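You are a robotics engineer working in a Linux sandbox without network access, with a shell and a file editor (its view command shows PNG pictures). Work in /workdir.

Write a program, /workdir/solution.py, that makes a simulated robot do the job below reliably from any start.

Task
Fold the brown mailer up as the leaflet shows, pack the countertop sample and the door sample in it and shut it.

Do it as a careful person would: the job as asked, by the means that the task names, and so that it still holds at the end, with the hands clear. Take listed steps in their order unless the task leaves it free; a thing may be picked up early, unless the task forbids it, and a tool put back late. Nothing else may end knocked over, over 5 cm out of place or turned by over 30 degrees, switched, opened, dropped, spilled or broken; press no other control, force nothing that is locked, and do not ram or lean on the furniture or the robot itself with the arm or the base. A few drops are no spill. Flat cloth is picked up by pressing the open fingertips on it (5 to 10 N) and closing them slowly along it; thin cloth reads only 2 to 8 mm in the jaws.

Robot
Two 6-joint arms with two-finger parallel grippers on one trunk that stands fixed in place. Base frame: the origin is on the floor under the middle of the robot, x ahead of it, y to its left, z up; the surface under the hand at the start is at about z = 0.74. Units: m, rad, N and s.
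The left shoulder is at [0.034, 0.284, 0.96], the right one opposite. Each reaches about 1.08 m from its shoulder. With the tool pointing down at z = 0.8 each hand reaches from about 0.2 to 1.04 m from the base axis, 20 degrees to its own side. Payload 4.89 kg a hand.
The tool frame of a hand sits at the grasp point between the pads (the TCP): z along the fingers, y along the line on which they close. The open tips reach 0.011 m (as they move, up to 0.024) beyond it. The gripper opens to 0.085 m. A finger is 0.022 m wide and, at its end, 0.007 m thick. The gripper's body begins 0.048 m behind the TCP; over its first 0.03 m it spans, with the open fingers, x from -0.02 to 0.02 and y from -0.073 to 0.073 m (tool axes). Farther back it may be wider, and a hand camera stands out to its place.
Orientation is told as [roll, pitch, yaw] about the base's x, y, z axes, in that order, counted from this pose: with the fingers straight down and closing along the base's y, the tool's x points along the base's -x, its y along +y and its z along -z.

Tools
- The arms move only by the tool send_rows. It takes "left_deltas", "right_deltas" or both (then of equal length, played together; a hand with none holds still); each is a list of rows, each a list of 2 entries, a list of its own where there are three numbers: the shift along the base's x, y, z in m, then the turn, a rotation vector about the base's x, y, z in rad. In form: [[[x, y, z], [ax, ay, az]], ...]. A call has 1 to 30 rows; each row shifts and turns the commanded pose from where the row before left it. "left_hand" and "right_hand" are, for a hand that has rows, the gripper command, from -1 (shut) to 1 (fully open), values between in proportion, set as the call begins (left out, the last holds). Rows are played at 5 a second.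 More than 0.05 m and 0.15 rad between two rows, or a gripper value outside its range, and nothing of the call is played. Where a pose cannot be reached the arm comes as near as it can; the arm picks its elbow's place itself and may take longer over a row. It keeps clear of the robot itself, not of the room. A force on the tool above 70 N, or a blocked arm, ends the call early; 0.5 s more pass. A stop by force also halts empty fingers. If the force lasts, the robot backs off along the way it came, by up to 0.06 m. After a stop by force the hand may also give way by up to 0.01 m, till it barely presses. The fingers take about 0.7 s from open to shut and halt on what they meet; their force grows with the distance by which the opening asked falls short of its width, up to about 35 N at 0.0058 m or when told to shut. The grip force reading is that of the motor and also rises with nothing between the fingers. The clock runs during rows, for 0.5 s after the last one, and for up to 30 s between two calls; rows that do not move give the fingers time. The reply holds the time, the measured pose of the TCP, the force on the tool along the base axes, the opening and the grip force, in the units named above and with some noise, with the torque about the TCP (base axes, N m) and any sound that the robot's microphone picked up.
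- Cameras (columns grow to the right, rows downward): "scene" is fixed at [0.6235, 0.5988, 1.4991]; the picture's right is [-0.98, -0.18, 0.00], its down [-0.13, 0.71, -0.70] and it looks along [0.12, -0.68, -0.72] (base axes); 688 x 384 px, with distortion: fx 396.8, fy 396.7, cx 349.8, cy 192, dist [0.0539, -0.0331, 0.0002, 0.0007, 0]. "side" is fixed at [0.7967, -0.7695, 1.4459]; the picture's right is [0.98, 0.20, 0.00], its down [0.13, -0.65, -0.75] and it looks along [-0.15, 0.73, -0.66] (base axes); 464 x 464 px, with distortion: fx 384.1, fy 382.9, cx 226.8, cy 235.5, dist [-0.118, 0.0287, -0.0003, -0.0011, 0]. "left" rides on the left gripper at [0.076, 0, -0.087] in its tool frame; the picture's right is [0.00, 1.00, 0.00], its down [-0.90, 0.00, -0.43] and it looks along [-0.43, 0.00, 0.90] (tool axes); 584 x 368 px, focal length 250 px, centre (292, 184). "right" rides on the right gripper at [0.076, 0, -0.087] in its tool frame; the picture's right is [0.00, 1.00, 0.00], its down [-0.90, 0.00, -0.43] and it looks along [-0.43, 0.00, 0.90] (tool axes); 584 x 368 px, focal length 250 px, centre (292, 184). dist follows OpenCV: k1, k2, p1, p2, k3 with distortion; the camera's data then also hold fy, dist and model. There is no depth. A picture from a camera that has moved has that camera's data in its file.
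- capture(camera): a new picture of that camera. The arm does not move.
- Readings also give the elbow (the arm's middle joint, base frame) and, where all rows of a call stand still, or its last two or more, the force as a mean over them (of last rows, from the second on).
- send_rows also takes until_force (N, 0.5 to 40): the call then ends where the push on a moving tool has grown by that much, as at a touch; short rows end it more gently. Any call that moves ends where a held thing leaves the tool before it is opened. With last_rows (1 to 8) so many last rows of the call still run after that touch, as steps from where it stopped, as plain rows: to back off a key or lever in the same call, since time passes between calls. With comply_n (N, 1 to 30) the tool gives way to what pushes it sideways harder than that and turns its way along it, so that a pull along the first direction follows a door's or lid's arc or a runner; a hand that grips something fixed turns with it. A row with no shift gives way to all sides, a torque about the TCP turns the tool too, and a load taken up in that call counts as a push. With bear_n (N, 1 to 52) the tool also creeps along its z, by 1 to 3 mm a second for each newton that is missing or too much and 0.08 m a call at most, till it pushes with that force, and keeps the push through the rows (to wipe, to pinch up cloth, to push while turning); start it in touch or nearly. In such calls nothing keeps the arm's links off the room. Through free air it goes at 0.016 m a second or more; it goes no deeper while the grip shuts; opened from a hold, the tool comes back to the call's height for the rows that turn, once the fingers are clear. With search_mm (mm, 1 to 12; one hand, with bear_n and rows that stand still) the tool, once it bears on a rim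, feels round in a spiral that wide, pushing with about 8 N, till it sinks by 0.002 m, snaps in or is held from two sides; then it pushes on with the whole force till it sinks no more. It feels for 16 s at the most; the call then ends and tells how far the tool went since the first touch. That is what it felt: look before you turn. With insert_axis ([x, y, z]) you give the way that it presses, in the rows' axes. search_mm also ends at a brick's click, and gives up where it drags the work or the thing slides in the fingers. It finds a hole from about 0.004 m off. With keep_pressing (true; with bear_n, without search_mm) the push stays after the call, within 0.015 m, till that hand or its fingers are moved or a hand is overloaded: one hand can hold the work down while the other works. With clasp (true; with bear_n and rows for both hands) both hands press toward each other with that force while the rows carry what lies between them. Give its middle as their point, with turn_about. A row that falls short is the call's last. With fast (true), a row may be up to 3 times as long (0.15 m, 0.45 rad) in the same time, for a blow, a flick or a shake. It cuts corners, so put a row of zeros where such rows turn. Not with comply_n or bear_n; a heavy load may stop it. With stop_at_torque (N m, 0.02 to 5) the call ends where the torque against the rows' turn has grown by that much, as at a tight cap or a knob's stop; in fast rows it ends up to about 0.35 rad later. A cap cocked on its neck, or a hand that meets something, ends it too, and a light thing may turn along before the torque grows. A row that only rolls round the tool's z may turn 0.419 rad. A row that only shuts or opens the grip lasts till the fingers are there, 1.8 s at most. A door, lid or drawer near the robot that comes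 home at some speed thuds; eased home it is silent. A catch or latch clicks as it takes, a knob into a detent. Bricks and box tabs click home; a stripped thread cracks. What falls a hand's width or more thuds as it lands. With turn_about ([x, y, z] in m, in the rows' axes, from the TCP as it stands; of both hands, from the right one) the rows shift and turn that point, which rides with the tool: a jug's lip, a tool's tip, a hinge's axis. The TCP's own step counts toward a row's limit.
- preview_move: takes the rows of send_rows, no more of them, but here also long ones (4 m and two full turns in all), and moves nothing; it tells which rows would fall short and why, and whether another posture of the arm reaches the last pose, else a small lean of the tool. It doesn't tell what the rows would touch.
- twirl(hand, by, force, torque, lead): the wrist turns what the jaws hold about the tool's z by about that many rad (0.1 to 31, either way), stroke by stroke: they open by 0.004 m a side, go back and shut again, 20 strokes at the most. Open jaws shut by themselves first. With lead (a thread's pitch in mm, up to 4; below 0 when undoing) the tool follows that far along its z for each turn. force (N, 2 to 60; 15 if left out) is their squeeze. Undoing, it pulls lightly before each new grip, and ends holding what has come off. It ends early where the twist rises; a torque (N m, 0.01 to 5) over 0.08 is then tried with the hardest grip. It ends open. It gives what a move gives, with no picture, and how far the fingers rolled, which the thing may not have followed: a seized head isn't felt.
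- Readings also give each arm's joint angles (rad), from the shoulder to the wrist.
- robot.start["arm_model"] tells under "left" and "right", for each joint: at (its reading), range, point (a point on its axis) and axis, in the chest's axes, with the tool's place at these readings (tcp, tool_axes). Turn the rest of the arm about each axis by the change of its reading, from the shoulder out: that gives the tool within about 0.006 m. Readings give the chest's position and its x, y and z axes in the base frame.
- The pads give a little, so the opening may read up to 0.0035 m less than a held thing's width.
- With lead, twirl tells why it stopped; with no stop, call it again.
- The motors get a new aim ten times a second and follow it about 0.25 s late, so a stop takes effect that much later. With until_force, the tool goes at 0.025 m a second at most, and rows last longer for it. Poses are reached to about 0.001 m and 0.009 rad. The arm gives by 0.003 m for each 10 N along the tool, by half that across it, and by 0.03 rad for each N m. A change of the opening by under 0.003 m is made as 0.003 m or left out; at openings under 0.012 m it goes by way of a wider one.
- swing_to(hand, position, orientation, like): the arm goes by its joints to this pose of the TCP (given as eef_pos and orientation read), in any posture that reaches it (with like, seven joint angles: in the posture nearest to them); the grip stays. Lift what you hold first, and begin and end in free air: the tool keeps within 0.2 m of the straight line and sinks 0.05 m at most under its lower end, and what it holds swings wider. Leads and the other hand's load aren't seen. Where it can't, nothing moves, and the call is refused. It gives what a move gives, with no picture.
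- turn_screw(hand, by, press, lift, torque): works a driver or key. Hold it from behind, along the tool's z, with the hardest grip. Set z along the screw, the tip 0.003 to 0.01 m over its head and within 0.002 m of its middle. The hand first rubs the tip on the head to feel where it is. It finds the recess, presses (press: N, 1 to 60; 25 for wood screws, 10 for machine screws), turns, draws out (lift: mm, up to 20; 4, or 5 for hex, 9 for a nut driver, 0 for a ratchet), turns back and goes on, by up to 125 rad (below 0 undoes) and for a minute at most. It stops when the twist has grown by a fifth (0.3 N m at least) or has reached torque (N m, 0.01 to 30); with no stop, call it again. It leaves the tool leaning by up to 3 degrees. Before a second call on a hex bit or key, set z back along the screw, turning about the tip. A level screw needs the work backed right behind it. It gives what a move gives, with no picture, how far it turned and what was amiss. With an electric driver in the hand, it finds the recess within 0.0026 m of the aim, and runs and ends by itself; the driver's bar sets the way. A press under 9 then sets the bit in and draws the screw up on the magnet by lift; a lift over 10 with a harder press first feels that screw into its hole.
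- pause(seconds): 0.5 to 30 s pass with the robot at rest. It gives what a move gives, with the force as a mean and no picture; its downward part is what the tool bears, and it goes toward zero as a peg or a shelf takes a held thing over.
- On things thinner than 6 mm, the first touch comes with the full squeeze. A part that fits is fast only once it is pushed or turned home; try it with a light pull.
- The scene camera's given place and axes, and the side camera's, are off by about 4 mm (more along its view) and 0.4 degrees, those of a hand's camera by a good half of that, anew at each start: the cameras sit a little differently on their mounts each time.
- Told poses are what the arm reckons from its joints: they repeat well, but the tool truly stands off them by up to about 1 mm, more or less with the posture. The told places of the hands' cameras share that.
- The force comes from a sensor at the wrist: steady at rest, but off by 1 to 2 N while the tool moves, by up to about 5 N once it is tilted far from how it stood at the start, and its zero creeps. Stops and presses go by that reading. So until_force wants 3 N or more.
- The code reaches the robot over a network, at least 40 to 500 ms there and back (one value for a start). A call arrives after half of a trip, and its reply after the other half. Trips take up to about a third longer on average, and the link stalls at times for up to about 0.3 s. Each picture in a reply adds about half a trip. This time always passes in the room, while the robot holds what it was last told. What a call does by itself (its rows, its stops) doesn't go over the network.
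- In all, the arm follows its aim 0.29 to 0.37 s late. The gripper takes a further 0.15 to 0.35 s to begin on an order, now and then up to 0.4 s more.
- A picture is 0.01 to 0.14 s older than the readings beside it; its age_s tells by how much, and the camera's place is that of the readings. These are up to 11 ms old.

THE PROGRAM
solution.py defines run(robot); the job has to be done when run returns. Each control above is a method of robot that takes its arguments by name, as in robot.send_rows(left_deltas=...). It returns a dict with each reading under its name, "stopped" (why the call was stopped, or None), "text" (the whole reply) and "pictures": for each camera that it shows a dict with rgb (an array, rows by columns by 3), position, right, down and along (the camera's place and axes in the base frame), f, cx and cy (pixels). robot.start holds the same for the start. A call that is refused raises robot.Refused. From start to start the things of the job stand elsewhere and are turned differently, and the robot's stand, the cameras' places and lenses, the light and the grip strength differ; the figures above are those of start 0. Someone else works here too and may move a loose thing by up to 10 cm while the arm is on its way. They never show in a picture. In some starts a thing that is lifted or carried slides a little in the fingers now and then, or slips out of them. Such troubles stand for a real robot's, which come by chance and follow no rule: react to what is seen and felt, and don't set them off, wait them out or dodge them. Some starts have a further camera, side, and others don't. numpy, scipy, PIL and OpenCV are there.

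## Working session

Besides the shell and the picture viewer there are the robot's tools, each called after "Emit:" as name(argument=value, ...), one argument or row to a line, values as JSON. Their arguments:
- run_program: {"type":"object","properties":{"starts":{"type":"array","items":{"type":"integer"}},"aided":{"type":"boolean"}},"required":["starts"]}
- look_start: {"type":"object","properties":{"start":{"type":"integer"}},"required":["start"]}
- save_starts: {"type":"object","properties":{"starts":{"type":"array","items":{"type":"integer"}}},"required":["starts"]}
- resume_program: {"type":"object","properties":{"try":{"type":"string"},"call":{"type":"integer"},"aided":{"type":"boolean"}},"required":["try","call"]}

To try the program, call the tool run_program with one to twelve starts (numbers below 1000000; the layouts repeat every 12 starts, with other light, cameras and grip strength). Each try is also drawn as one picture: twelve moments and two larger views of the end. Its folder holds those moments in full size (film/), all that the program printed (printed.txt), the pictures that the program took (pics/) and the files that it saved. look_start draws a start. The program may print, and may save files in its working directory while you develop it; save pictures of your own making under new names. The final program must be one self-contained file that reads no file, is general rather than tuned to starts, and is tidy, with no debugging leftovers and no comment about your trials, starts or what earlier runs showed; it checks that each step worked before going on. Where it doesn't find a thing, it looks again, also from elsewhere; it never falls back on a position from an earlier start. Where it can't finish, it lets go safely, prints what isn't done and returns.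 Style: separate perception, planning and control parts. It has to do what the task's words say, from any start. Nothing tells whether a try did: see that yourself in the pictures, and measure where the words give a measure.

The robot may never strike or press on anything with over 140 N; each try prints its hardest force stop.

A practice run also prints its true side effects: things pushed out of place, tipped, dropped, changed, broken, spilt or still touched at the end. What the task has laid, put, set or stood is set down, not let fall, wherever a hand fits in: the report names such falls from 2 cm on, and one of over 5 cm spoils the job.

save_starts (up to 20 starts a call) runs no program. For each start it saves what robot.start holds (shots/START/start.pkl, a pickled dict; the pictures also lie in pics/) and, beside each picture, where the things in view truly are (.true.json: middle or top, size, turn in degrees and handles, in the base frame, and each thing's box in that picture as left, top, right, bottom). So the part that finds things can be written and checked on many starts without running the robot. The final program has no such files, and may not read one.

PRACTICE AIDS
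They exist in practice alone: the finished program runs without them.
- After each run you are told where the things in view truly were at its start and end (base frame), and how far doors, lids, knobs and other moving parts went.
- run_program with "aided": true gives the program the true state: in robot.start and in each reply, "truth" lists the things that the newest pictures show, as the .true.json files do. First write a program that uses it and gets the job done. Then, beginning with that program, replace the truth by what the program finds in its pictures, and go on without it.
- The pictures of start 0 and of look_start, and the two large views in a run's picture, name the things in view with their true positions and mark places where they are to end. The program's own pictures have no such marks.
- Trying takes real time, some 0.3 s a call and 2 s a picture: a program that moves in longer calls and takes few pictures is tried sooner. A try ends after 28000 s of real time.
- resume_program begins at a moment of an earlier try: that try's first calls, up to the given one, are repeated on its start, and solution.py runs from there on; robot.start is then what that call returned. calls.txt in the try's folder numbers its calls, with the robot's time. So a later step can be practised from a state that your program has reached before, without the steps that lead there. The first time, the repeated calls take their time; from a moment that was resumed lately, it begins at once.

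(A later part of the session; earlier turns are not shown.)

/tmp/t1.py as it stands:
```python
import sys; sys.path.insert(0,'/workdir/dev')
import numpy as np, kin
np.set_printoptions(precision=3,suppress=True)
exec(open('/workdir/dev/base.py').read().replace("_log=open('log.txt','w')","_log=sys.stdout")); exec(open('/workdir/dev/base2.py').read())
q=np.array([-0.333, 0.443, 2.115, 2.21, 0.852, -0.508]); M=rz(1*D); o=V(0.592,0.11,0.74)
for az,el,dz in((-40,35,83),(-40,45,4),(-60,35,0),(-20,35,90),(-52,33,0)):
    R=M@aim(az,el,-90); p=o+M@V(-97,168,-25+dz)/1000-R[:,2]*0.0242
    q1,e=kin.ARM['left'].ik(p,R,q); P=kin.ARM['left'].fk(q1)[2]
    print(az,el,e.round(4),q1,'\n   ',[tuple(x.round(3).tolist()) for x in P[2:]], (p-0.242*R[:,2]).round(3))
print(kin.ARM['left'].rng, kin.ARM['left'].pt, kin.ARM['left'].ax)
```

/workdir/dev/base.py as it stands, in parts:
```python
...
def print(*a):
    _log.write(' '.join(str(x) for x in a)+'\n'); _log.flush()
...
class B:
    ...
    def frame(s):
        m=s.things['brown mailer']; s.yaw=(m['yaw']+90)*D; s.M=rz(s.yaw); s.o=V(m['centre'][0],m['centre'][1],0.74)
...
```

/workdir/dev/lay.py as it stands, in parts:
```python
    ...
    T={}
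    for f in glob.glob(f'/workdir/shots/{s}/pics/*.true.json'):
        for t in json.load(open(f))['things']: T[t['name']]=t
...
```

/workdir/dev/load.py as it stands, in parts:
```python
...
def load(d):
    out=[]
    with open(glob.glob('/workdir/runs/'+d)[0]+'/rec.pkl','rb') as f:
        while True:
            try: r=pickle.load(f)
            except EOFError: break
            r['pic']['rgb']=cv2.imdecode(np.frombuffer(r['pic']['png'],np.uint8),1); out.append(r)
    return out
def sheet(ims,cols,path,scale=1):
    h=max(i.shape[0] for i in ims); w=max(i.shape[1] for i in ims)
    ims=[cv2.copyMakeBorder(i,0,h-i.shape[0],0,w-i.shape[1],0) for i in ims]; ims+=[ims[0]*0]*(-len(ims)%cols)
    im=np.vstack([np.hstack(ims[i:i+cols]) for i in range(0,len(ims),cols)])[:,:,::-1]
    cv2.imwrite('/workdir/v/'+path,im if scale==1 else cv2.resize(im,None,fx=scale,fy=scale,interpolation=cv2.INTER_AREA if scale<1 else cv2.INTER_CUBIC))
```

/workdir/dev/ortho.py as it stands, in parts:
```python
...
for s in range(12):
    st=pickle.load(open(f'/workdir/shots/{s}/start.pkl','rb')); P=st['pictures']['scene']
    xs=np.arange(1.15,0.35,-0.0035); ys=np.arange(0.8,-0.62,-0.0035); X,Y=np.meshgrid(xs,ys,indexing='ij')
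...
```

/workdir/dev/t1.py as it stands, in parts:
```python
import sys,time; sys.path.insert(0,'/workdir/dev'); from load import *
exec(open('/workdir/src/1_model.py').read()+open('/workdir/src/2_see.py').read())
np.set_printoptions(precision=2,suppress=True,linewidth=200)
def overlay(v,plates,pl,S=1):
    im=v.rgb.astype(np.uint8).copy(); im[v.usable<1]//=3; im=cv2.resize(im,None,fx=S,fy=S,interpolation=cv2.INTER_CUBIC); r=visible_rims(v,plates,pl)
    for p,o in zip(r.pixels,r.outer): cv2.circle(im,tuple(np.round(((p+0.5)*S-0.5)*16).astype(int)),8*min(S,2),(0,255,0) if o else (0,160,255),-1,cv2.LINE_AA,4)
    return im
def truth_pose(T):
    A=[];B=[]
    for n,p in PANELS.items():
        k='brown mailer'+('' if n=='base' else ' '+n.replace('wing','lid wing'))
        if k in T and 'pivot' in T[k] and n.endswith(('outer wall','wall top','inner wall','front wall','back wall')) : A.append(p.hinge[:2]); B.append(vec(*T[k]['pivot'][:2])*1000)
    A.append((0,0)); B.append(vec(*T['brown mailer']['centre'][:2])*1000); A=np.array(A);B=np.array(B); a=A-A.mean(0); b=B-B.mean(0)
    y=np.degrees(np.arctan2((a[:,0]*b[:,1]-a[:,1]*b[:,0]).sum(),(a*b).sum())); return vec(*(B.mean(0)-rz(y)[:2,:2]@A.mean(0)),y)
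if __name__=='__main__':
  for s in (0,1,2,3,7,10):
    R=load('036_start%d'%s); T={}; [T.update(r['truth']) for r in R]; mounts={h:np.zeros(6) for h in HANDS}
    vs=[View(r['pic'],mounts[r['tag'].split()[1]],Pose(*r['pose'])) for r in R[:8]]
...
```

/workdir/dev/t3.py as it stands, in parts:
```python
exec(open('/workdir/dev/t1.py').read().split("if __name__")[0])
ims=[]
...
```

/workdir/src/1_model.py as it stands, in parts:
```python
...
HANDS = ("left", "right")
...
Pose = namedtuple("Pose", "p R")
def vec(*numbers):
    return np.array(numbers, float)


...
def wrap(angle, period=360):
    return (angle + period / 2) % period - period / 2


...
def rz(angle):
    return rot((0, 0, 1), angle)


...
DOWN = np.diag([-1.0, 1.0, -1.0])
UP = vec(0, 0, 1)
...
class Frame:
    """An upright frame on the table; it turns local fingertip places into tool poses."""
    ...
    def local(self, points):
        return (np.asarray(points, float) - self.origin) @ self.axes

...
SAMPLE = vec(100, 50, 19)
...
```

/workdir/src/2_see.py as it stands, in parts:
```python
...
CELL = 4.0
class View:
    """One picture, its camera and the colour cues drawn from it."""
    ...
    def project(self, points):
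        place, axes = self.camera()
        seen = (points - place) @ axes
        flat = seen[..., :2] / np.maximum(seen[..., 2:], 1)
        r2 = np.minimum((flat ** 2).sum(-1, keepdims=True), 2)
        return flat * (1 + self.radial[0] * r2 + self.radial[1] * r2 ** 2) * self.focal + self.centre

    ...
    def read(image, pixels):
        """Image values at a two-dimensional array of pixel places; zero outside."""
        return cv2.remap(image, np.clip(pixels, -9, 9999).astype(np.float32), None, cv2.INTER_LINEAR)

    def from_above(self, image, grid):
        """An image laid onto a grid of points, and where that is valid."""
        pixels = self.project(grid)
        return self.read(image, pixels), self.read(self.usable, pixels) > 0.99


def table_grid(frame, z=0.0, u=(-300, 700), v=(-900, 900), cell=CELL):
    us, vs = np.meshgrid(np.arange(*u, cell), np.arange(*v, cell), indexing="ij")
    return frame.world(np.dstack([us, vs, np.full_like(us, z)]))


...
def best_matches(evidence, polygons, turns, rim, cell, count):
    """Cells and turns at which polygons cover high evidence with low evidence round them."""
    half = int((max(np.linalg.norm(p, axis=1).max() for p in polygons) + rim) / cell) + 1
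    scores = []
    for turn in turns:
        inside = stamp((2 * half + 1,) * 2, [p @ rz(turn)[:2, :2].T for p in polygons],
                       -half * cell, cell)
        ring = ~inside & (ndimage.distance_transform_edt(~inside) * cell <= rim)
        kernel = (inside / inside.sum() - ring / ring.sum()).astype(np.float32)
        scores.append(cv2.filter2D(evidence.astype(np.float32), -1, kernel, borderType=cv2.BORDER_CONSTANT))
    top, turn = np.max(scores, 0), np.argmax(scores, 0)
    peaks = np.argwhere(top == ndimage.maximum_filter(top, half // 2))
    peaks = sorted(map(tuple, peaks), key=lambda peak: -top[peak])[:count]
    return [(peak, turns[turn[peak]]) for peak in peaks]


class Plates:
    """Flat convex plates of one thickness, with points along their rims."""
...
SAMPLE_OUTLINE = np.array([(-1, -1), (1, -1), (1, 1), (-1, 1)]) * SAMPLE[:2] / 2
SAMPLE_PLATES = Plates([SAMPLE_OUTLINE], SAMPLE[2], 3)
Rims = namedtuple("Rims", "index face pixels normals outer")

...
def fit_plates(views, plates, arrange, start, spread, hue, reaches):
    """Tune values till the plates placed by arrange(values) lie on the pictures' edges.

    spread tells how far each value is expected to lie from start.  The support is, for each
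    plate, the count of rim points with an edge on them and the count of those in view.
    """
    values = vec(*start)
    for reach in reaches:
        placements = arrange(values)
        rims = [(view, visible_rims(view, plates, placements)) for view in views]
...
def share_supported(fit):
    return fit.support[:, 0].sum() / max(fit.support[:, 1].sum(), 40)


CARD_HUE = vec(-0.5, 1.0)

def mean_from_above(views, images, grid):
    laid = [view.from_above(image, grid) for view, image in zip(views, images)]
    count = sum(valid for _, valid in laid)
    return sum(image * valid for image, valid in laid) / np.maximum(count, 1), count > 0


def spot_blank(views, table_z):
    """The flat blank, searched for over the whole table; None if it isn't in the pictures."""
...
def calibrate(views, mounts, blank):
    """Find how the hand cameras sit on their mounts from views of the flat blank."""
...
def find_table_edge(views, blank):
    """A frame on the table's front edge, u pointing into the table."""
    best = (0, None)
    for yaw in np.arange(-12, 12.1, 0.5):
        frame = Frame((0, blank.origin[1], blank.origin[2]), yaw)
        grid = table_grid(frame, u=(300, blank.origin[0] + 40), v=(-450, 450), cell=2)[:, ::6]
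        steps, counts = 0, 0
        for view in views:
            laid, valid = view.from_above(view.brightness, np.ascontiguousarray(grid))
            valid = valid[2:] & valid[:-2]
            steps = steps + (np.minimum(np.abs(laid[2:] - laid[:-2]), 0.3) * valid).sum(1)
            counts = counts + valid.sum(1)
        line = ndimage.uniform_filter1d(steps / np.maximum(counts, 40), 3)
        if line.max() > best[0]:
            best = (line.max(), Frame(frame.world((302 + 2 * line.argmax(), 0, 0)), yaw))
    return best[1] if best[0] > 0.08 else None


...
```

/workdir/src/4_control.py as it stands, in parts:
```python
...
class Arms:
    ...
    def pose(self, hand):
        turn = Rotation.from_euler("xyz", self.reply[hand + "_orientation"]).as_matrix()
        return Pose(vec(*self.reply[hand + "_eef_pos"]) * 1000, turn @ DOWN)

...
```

View /workdir/v/a.png

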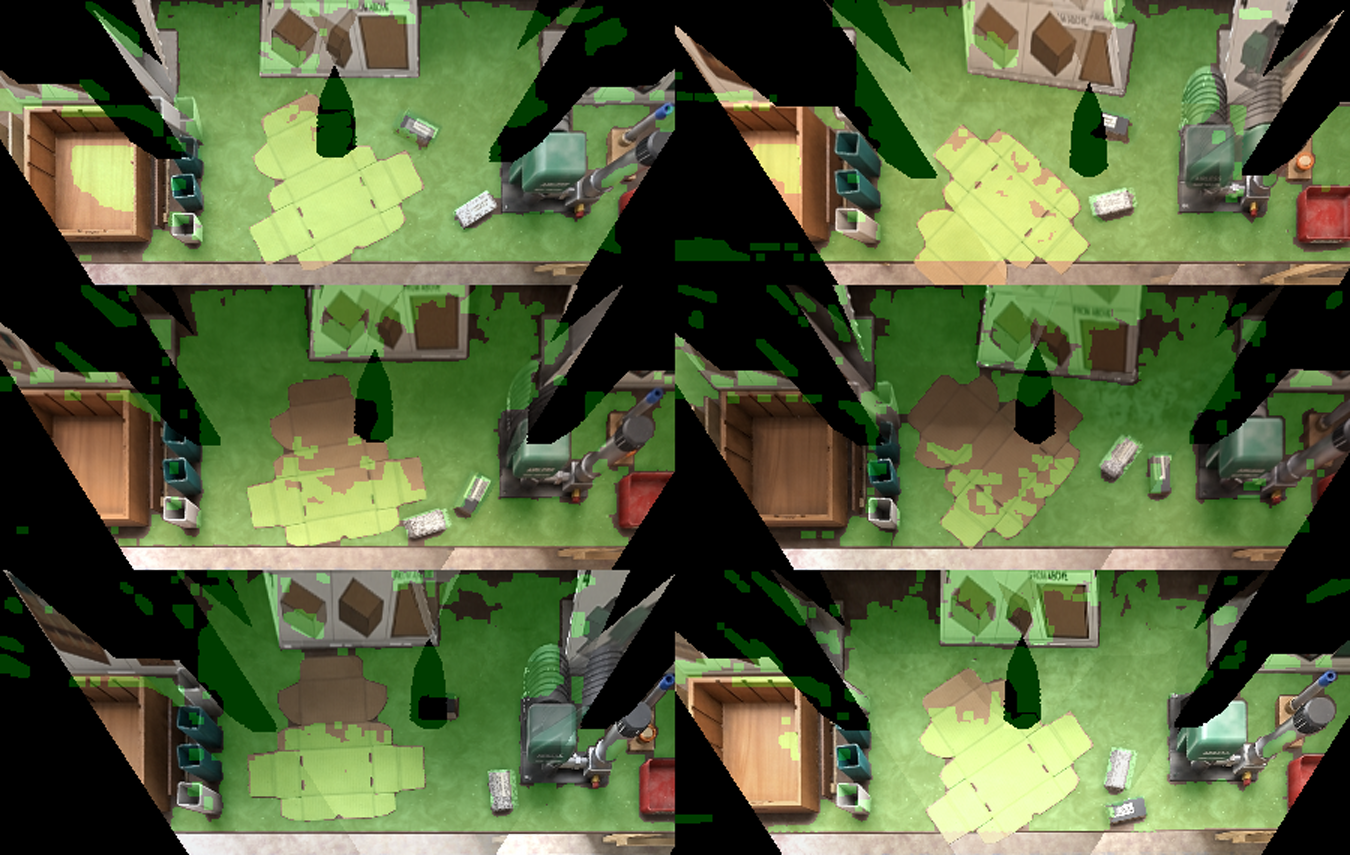

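```bash
cd /workdir; cat > /tmp/ins.py <<'EOF'
s=open('/workdir/src/2_see.py').read()
s=s.replace("line = ndimage.uniform_filter1d(steps / np.maximum(counts, 40), 3)","line = ndimage.gaussian_filter1d(steps / np.maximum(counts, 40), 0.7)")
s=s.replace("SAMPLE_PLATES = Plates([SAMPLE_OUTLINE], SAMPLE[2], 3)\n",'''# The countertop sample is grey all over; of the door sample only the top face is.
SAMPLE_PLATES = {"countertop sample": Plates([SAMPLE_OUTLINE], SAMPLE[2], 3),
                 "door sample": Plates([SAMPLE_OUTLINE], 1.0, 3)}
''')
s=s.replace("CARD_HUE = vec(-0.5, 1.0)","CARD_HUE, GREY_HUE = vec(-0.5, 1.0), vec(-0.7, -0.7)")
s+='''def refine_sample(views, name, guess, reaches=(8, 5, 3, 3)):
    """Fit a sample that lies flat near a guess; gives its frame and the share of rim found."""
    plates = SAMPLE_PLATES[name]
    lift = guess.origin[2] + SAMPLE[2] - plates.thickness
    fit = fit_plates(views, plates, lambda values: [(rz(values[2]), vec(*values[:2], lift))],
                     vec(*guess.origin[:2], guess.yaw), vec(8, 8, 8), GREY_HUE, reaches)
    return Frame((*fit.values[:2], guess.origin[2]), fit.values[2]), share_supported(fit)


def name_sample(views, sample):
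    """Tell the samples by their tops: a white label on a dark face or on a pale one."""
    top = table_grid(sample, SAMPLE[2], (-70, 71), (-45, 46), 2)
    u, v = np.abs(sample.local(top))[..., :2].transpose(2, 0, 1)
    zones = ((u < 20) & (v < 10), (u > 36) & (u < 46) & (v < 20), (u > 60) | (v > 37))
    levels = []
    for view in views:
        laid, valid = view.from_above(view.brightness, top)
        if all(valid[zone].mean() > 0.45 for zone in zones):
            levels.append([np.percentile(laid[zone & valid], share) for zone, share in zip(zones, (75, 50, 50))])
    if not levels:
        return None
    label, ends, around = np.median(levels, 0)
    if label - around < 0.15:
        return None
    return "door sample" if label - ends > 0.55 else "countertop sample"


def spot_samples(views, frame, u=(-40, 520), v=(-800, 800), count=8):
    """The samples that lie flat in a part of a frame's plane, by name."""
    grid = table_grid(frame, SAMPLE[2], u, v)
    cues = []
    for view in views:
        cue = (view.chroma @ GREY_HUE).astype(np.float32)
        laid, valid = view.from_above(cue, grid)
        cues.append(np.clip(cue - np.median(laid[valid] if valid.any() else 0), 0, 0.2))
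    evidence, _ = mean_from_above(views, cues, grid)
    found = {}
    for cell, turn in best_matches(evidence, [SAMPLE_OUTLINE], range(-90, 90, 10), 16, CELL, count):
        guess = Frame(grid[cell] - UP * SAMPLE[2], frame.yaw + turn)
        for name in SAMPLE_PLATES:
            sample, share = refine_sample(views, name, guess)
            if share > found.get(name, (None, 0.5))[1] and name_sample(views, sample) == name:
                found[name] = (sample, share)
    return {name: sample for name, (sample, _) in found.items()}


'''
open('/workdir/src/2_see.py','w').write(s)
EOF
python3 /tmp/ins.py; cat > dev/t4.py <<'EOF'
src=open('/workdir/dev/t1.py').read().split("if __name__")[0]; exec(src)
import json
def rep(F,T,vs):
    o=[]
    for n in SAMPLE_PLATES:
        if n not in F: o.append('MISSING'); continue
        f=F[n]; t=T[n]; o.append('%s %.1f sup%.2f'%(f.origin[:2]-vec(*t['centre'][:2])*1000,wrap(f.yaw-t['yaw'],180),refine_sample(vs,n,f,(3,))[1]))
    return ' | '.join(o)
for s in (0,1,2,3,7,10):
    R=load('036_start%d'%s); T={}; [T.update(r['truth']) for r in R]; mounts={h:np.zeros(6) for h in HANDS}
    vs=[View(r['pic'],mounts[r['tag'].split()[1]],Pose(*r['pose'])) for r in R[:8]]
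    b,f=spot_blank(vs[:2],740); b,f=calibrate(vs,mounts,b); e=find_table_edge(vs[2:6],b); t0=time.time()
    F=spot_samples(vs,e); print(s,e.origin[0].round(1),e.yaw,rep(F,T,vs),'%.2fs'%(time.time()-t0))
for s in range(20):
    st=pickle.load(open(f'/workdir/shots/{s}/start.pkl','rb')); T={}
    for f in glob.glob(f'/workdir/shots/{s}/pics/*.true.json'): T.update({t['name']:t for t in json.load(open(f))['things']})
    vs=[View(st['pictures'][h],np.zeros(6),Pose(vec(*st[h+'_eef_pos'])*1000,DOWN)) for h in HANDS]
    b,f=spot_blank(vs,740); print(s,vec(*b.origin[:2],b.yaw)-truth_pose(T),'%.2f'%share_supported(f),rep(spot_samples(vs,Frame((520,0,740),0)),T,vs))
EOF
python3 dev/t4.py; grep -m3 "look" runs/021_start5/log.txt;  grep "look" runs/025_start5/log.txt runs/028_start5/log.txt | cut -d'|' -f2
```

```text
0 522.0 0.0 [0.37 2.16] 0.4 sup0.88 | [0.17 1.29] -0.1 sup0.94 0.42s
1 570.0 0.0 [-0.8   0.75] 0.2 sup0.81 | [-1.22  1.54] -0.3 sup0.78 0.39s
2 520.0 0.0 [-0.17  1.73] 0.2 sup0.90 | [-0.77  1.47] -0.4 sup0.92 0.38s
3 522.0 0.0 [-1.44  1.17] -0.1 sup0.68 | [-0.83  0.21] 0.1 sup0.92 0.35s
7 522.0 0.0 MISSING | [-0.56 -0.54] -0.5 sup0.96 0.37s
10 520.0 0.0 [-1.04  0.18] 0.5 sup0.81 | [-0.58 -0.16] 0.5 sup1.00 0.39s
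0 [-2.35 -0.15  0.13] 0.75 [3.61 2.39] 0.1 sup0.55 | MISSING
1 [ 0.67 -0.91 -0.39] 0.76 [ 0.85 -2.32] 0.3 sup0.60 | [ 0.79 -0.14] -0.4 sup1.00
2 [-1.3   3.51 -0.03] 0.94 [0.47 0.15] -0.0 sup0.64 | [-0.24  2.11] -0.1 sup1.00
3 [-2.2   1.18  0.04] 0.87 [-3.43  1.92] -0.1 sup0.58 | [-0.99  3.11] 0.4 sup0.96
4 [0.07 1.21 0.03] 0.83 [ 1.98 -0.81] 0.0 sup0.99 | [0.32 0.27] 1.0 sup1.00
5 [-0.67  2.95  0.23] 0.73 MISSING | [ 1.46 -1.04] 0.2 sup0.87
6 [ 0.88 -2.48  0.09] 0.69 [-0.4  -2.14] -0.2 sup0.89 | [-127.8  -185.41] 42.7 sup0.54
7 [ 0.54 -2.66 -0.12] 0.83 [ 2.99 -2.25] -0.2 sup0.84 | MISSING
8 [3.07 0.42 0.03] 0.78 [6.97 4.71] 0.4 sup0.76 | [-1.93 -0.74] -0.3 sup0.65
9 [ 0.39 -0.13 -0.2 ] 0.83 [ 1.13 -0.48] 0.2 sup0.81 | [ 0.11 -0.62] 0.2 sup0.77
10 [-0.46  1.4   0.01] 0.91 [ 1.18 -1.21] 0.7 sup0.66 | MISSING
11 [ 0.95 -2.31  0.3 ] 0.71 MISSING | [ 1.58 -3.41] 0.4 sup0.98
12 [1.3  0.1  0.12] 0.73 [1.5  1.68] 0.6 sup0.60 | [ 3.54 -2.55] -0.4 sup0.71
13 [ 1.51 -1.   -0.17] 0.69 [6.64 0.14] 2.4 sup0.65 | [-2.17 -0.69] 0.2 sup0.87
14 [ 4.06 -1.7   0.37] 0.74 [ 5.8  -2.57] -0.0 sup0.56 | [ 4.63 -2.5 ] -0.7 sup1.00
15 [ 4.35 -0.8   0.4 ] 0.56 MISSING | [0.08 2.12] 0.5 sup0.59
16 [ 1.06  1.12 -0.51] 0.56 [-0.78  0.42] -0.1 sup0.65 | [-0.1  1.2] 0.4 sup0.91
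17 [ 1.08  0.68 -0.12] 0.93 MISSING | [-0.35 -0.01] 0.1 sup0.87
18 [ 2.84 -0.41 -0.47] 0.71 [-0.71  1.87] -0.4 sup0.79 | [-4.14  1.52] -0.7 sup0.98
19 [-1.56  1.82  0.09] 0.93 [-2.32  0.32] -0.1 sup1.00 | MISSING
  look   | [0.743, 0.166, 0.741] -92.0 t0
  look   | [0.743, 0.166, 0.741] -92.0 t0
  look   | [0.686, 0.142, 0.741] -90.0 t0
 [0.592, 0.11, 0.741] -89.0 t0
 [0.592, 0.11, 0.741] -89.0 t0
 [0.608, 0.107, 0.741] -104.0 t0
 [0.594, 0.106, 0.742] -90.0 t0
 [0.594, 0.106, 0.742] -90.0 t0
 [0.594, 0.106, 0.741] -90.0 t0
```

```bash
cd /workdir; cat > dev/t5.py <<'EOF'
src=open('/workdir/dev/t1.py').read().split("if __name__")[0]; exec(src)
import json
ims=[]
def show(vs,T,n):
    t=T[n]; g=Frame((*vec(*t['centre'][:2])*1000,740),t['yaw']); f,sh=refine_sample(vs,n,g); print(n,f.origin-g.origin,'%.2f'%sh,name_sample(vs,f))
    for v in vs[:6]:
        c=v.project(g.origin+UP*10).astype(int)
        if 45<c[0]<539 and 45<c[1]<323:
            im=overlay(v,SAMPLE_PLATES[n],[(g.axes,g.origin+UP*(19-SAMPLE_PLATES[n].thickness))],3); ims.append(im[3*c[1]-135:3*c[1]+135,3*c[0]-135:3*c[0]+135])
R=load('036_start7'); T={}; [T.update(r['truth']) for r in R]; mounts={h:np.zeros(6) for h in HANDS}
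vs=[View(r['pic'],mounts[r['tag'].split()[1]],Pose(*r['pose'])) for r in R[:8]]
b,f=spot_blank(vs[:2],740); b,f=calibrate(vs,mounts,b); show(vs,T,'countertop sample')
for s,n in ((5,0),(11,0),(15,0),(17,0),(0,1),(6,1),(7,1),(10,1),(19,1)):
    st=pickle.load(open(f'/workdir/shots/{s}/start.pkl','rb')); T={}
    for f in glob.glob(f'/workdir/shots/{s}/pics/*.true.json'): T.update({t['name']:t for t in json.load(open(f))['things']})
    vs=[View(st['pictures'][h],np.zeros(6),Pose(vec(*st[h+'_eef_pos'])*1000,DOWN)) for h in HANDS]; print(s,end=' '); show(vs,T,list(SAMPLE_PLATES)[n])
sheet(ims,5,'a.png')
EOF
python3 dev/t5.py
```

```text
countertop sample [-0.45 -0.66  0.  ] 0.87 countertop sample
5 countertop sample [ 0.71 -3.3   0.  ] 0.57 countertop sample
11 countertop sample [ 1.43 -0.96  0.  ] 0.39 countertop sample
15 countertop sample [-5.46 -3.47  0.  ] 0.48 countertop sample
17 countertop sample [6.41 1.83 0.  ] 0.17 None
0 door sample [5.22 2.78 0.  ] 0.99 door sample
6 door sample [-3.13 -2.44  0.  ] 0.79 door sample
7 door sample [ 1.62 -1.68  0.  ] 0.99 None
10 door sample [-0.07 -1.96  0.  ] 0.94 door sample
19 door sample [0.38 0.43 0.  ] 0.96 None
```

View /workdir/v/a.png

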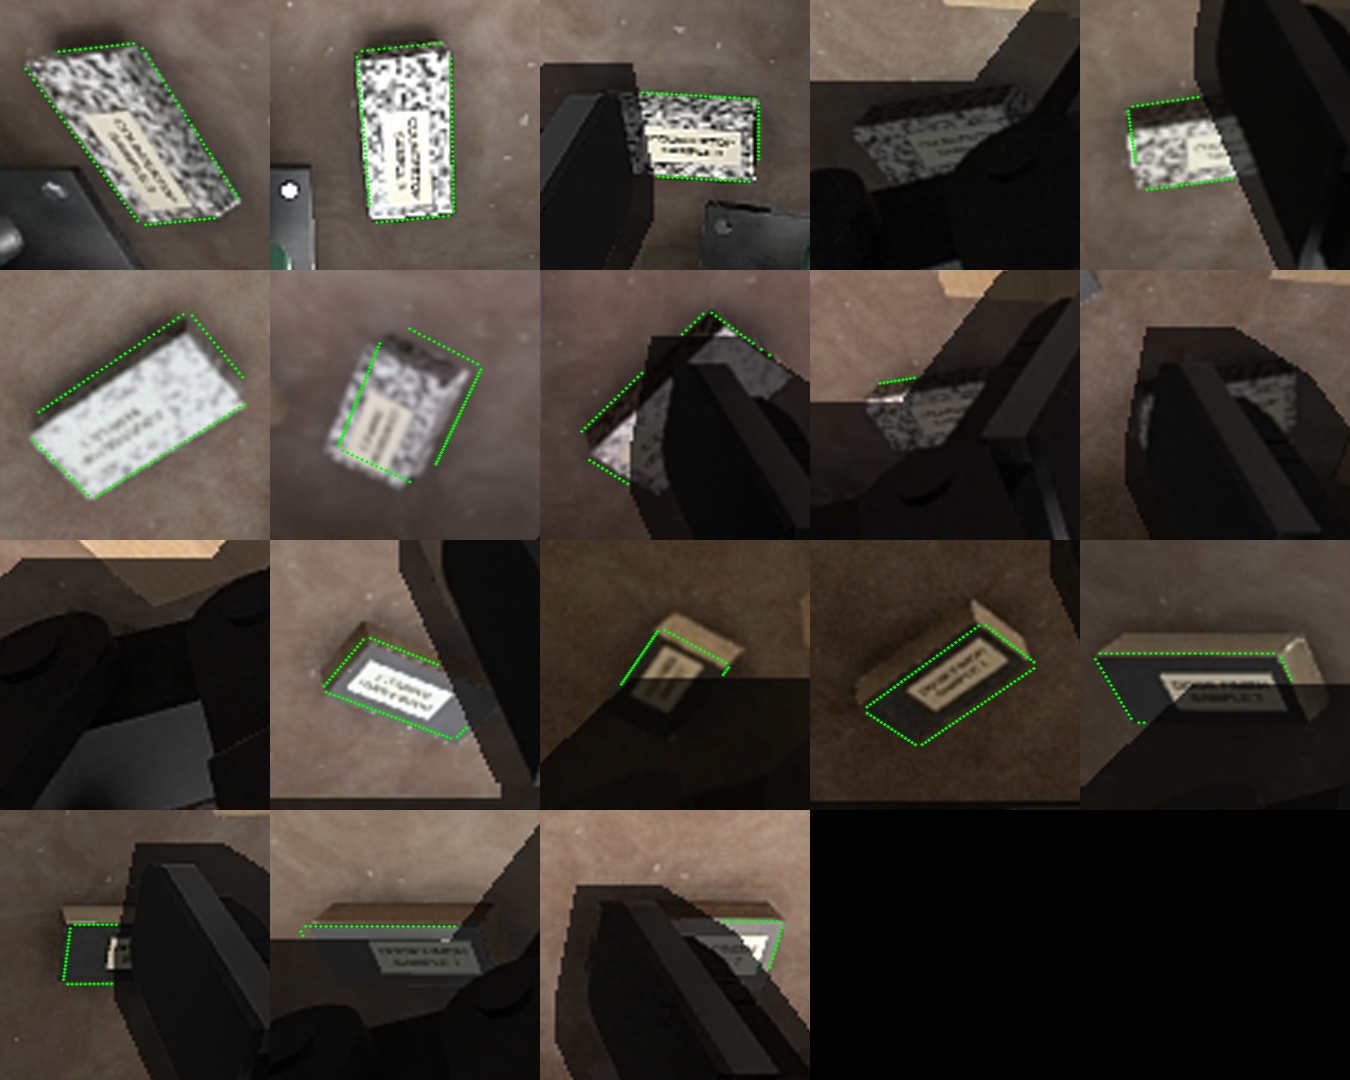

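```bash
cd /workdir; cat > /tmp/ins.py <<'EOF'
s=open('/workdir/src/2_see.py').read()
s=s.replace("peaks = np.argwhere(top == ndimage.maximum_filter(top, half // 2))","peaks = np.argwhere(top == ndimage.maximum_filter(top, 21))")
s=s.replace("zones = ((u < 20) & (v < 10), (u > 36) & (u < 46) & (v < 20), (u > 60) | (v > 37))","zones = ((u < 16) & (v < 10), (u > 25) & (u < 46) & (v < 22), (u > 60) | (v > 37))")
s=s.replace("""levels.append([np.percentile(laid[zone & valid], share) for zone, share in zip(zones, (75, 50, 50))])""","""levels.append([np.percentile(laid[zone & valid], share)
                           for zone, share in zip(zones, (75, 35, 50))])""")
s=s.replace("    label, ends, around = np.median(levels, 0)\n","    label, ends, around = np.median(levels, 0)\n    #DBG\n")
s=s.replace("u=(-40, 520), v=(-800, 800), count=8","u=(-40, 480), v=(-800, 800), count=12")
open('/workdir/src/2_see.py','w').write(s)
EOF
python3 /tmp/ins.py; sed -i 's/#DBG/LV.append((round(label-around,2),round(label-ends,2)))/' src/2_see.py; sed -i 's/^import json/import json; LV=[]/; s/o.append(.%s %.1f sup%.2f.%(\(.*\)))$/name_sample(vs,f); o.append("%s %.1f sup%.2f %s"%(\1,np.array(LV[-1])))/' dev/t4.py; python3 dev/t4.py; sed -i '/LV.append/d' src/2_see.py
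```

```text
0 522.0 0.0 [0.37 2.16] 0.4 sup0.88 [0.73 0.12] | [0.17 1.29] -0.1 sup0.94 [0.72 0.74] 0.58s
1 570.0 0.0 [-0.8   0.75] 0.2 sup0.81 [0.71 0.12] | [-1.22  1.54] -0.3 sup0.78 [0.76 0.74] 0.58s
2 520.0 0.0 [-0.17  1.73] 0.2 sup0.90 [0.77 0.18] | [-0.77  1.47] -0.4 sup0.92 [0.87 1.06] 0.57s
3 522.0 0.0 [-1.44  1.17] -0.1 sup0.68 [1.   0.21] | [-0.83  0.21] 0.1 sup0.92 [0.89 1.03] 0.57s
7 522.0 0.0 [-0.46 -0.62] 0.2 sup0.87 [0.96 0.24] | [-0.56 -0.54] -0.5 sup0.96 [0.86 1.14] 0.55s
10 520.0 0.0 [-1.04  0.18] 0.5 sup0.81 [0.55 0.12] | [-0.58 -0.16] 0.5 sup1.00 [0.42 0.81] 0.57s
0 [-2.35 -0.15  0.13] 0.75 [3.61 2.39] 0.1 sup0.55 [0.7  0.03] | [5.57 2.76] -1.0 sup0.99 [0.71 0.64]
1 [ 0.67 -0.91 -0.39] 0.76 [ 0.85 -2.32] 0.3 sup0.60 [0.66 0.02] | [ 0.79 -0.14] -0.4 sup1.00 [0.77 0.74]
2 [-1.3   3.51 -0.03] 0.94 [0.47 0.15] -0.0 sup0.64 [0.77 0.22] | [-0.24  2.11] -0.1 sup1.00 [0.85 0.88]
3 [-2.2   1.18  0.04] 0.87 [-3.43  1.92] -0.1 sup0.58 [1.   0.14] | [-0.99  3.11] 0.4 sup0.96 [0.92 0.78]
4 [0.07 1.21 0.03] 0.83 [ 1.98 -0.81] 0.0 sup0.99 [0.74 0.18] | [0.32 0.27] 1.0 sup1.00 [0.85 0.72]
5 [-0.67  2.95  0.23] 0.73 MISSING | [ 1.46 -1.04] 0.2 sup0.87 [0.78 0.78]
6 [ 0.88 -2.48  0.09] 0.69 [-0.4  -2.14] -0.2 sup0.89 [0.98 0.29] | [-3.23 -2.44] -0.4 sup0.78 [0.9  1.13]
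7 [ 0.54 -2.66 -0.12] 0.83 [ 2.99 -2.25] -0.2 sup0.84 [0.89 0.25] | MISSING
8 [3.07 0.42 0.03] 0.78 [6.97 4.71] 0.4 sup0.76 [0.52 0.  ] | [-1.93 -0.74] -0.3 sup0.65 [0.63 0.81]
9 [ 0.39 -0.13 -0.2 ] 0.83 [ 1.13 -0.48] 0.2 sup0.81 [0.74 0.17] | [ 0.11 -0.62] 0.2 sup0.77 [0.76 0.79]
10 [-0.46  1.4   0.01] 0.91 [ 1.18 -1.21] 0.7 sup0.66 [0.49 0.08] | MISSING
11 [ 0.95 -2.31  0.3 ] 0.71 MISSING | [ 1.59 -3.44] 0.4 sup0.98 [0.7 0.8]
12 [1.3  0.1  0.12] 0.73 [1.5  1.68] 0.6 sup0.60 [0.79 0.06] | [ 3.54 -2.55] -0.4 sup0.71 [0.75 0.82]
13 [ 1.51 -1.   -0.17] 0.69 [6.64 0.14] 2.4 sup0.65 [0.69 0.12] | [-2.17 -0.69] 0.2 sup0.87 [0.79 0.64]
14 [ 4.06 -1.7   0.37] 0.74 [ 5.8  -2.57] -0.0 sup0.56 [0.68 0.14] | [ 4.63 -2.5 ] -0.7 sup1.00 [0.67 0.84]
15 [ 4.35 -0.8   0.4 ] 0.56 MISSING | [0.08 2.12] 0.5 sup0.59 [0.87 0.71]
16 [ 1.06  1.12 -0.51] 0.56 [-0.78  0.42] -0.1 sup0.65 [0.74 0.2 ] | [-0.1  1.2] 0.4 sup0.91 [0.78 0.68]
17 [ 1.08  0.68 -0.12] 0.93 MISSING | [-0.35 -0.01] 0.1 sup0.87 [0.84 0.84]
18 [ 2.84 -0.41 -0.47] 0.71 [-0.71  1.87] -0.4 sup0.79 [0.54 0.07] | [-4.14  1.52] -0.7 sup0.98 [0.63 0.72]
19 [-1.56  1.82  0.09] 0.93 [-2.32  0.32] -0.1 sup1.00 [0.57 0.12] | MISSING
```

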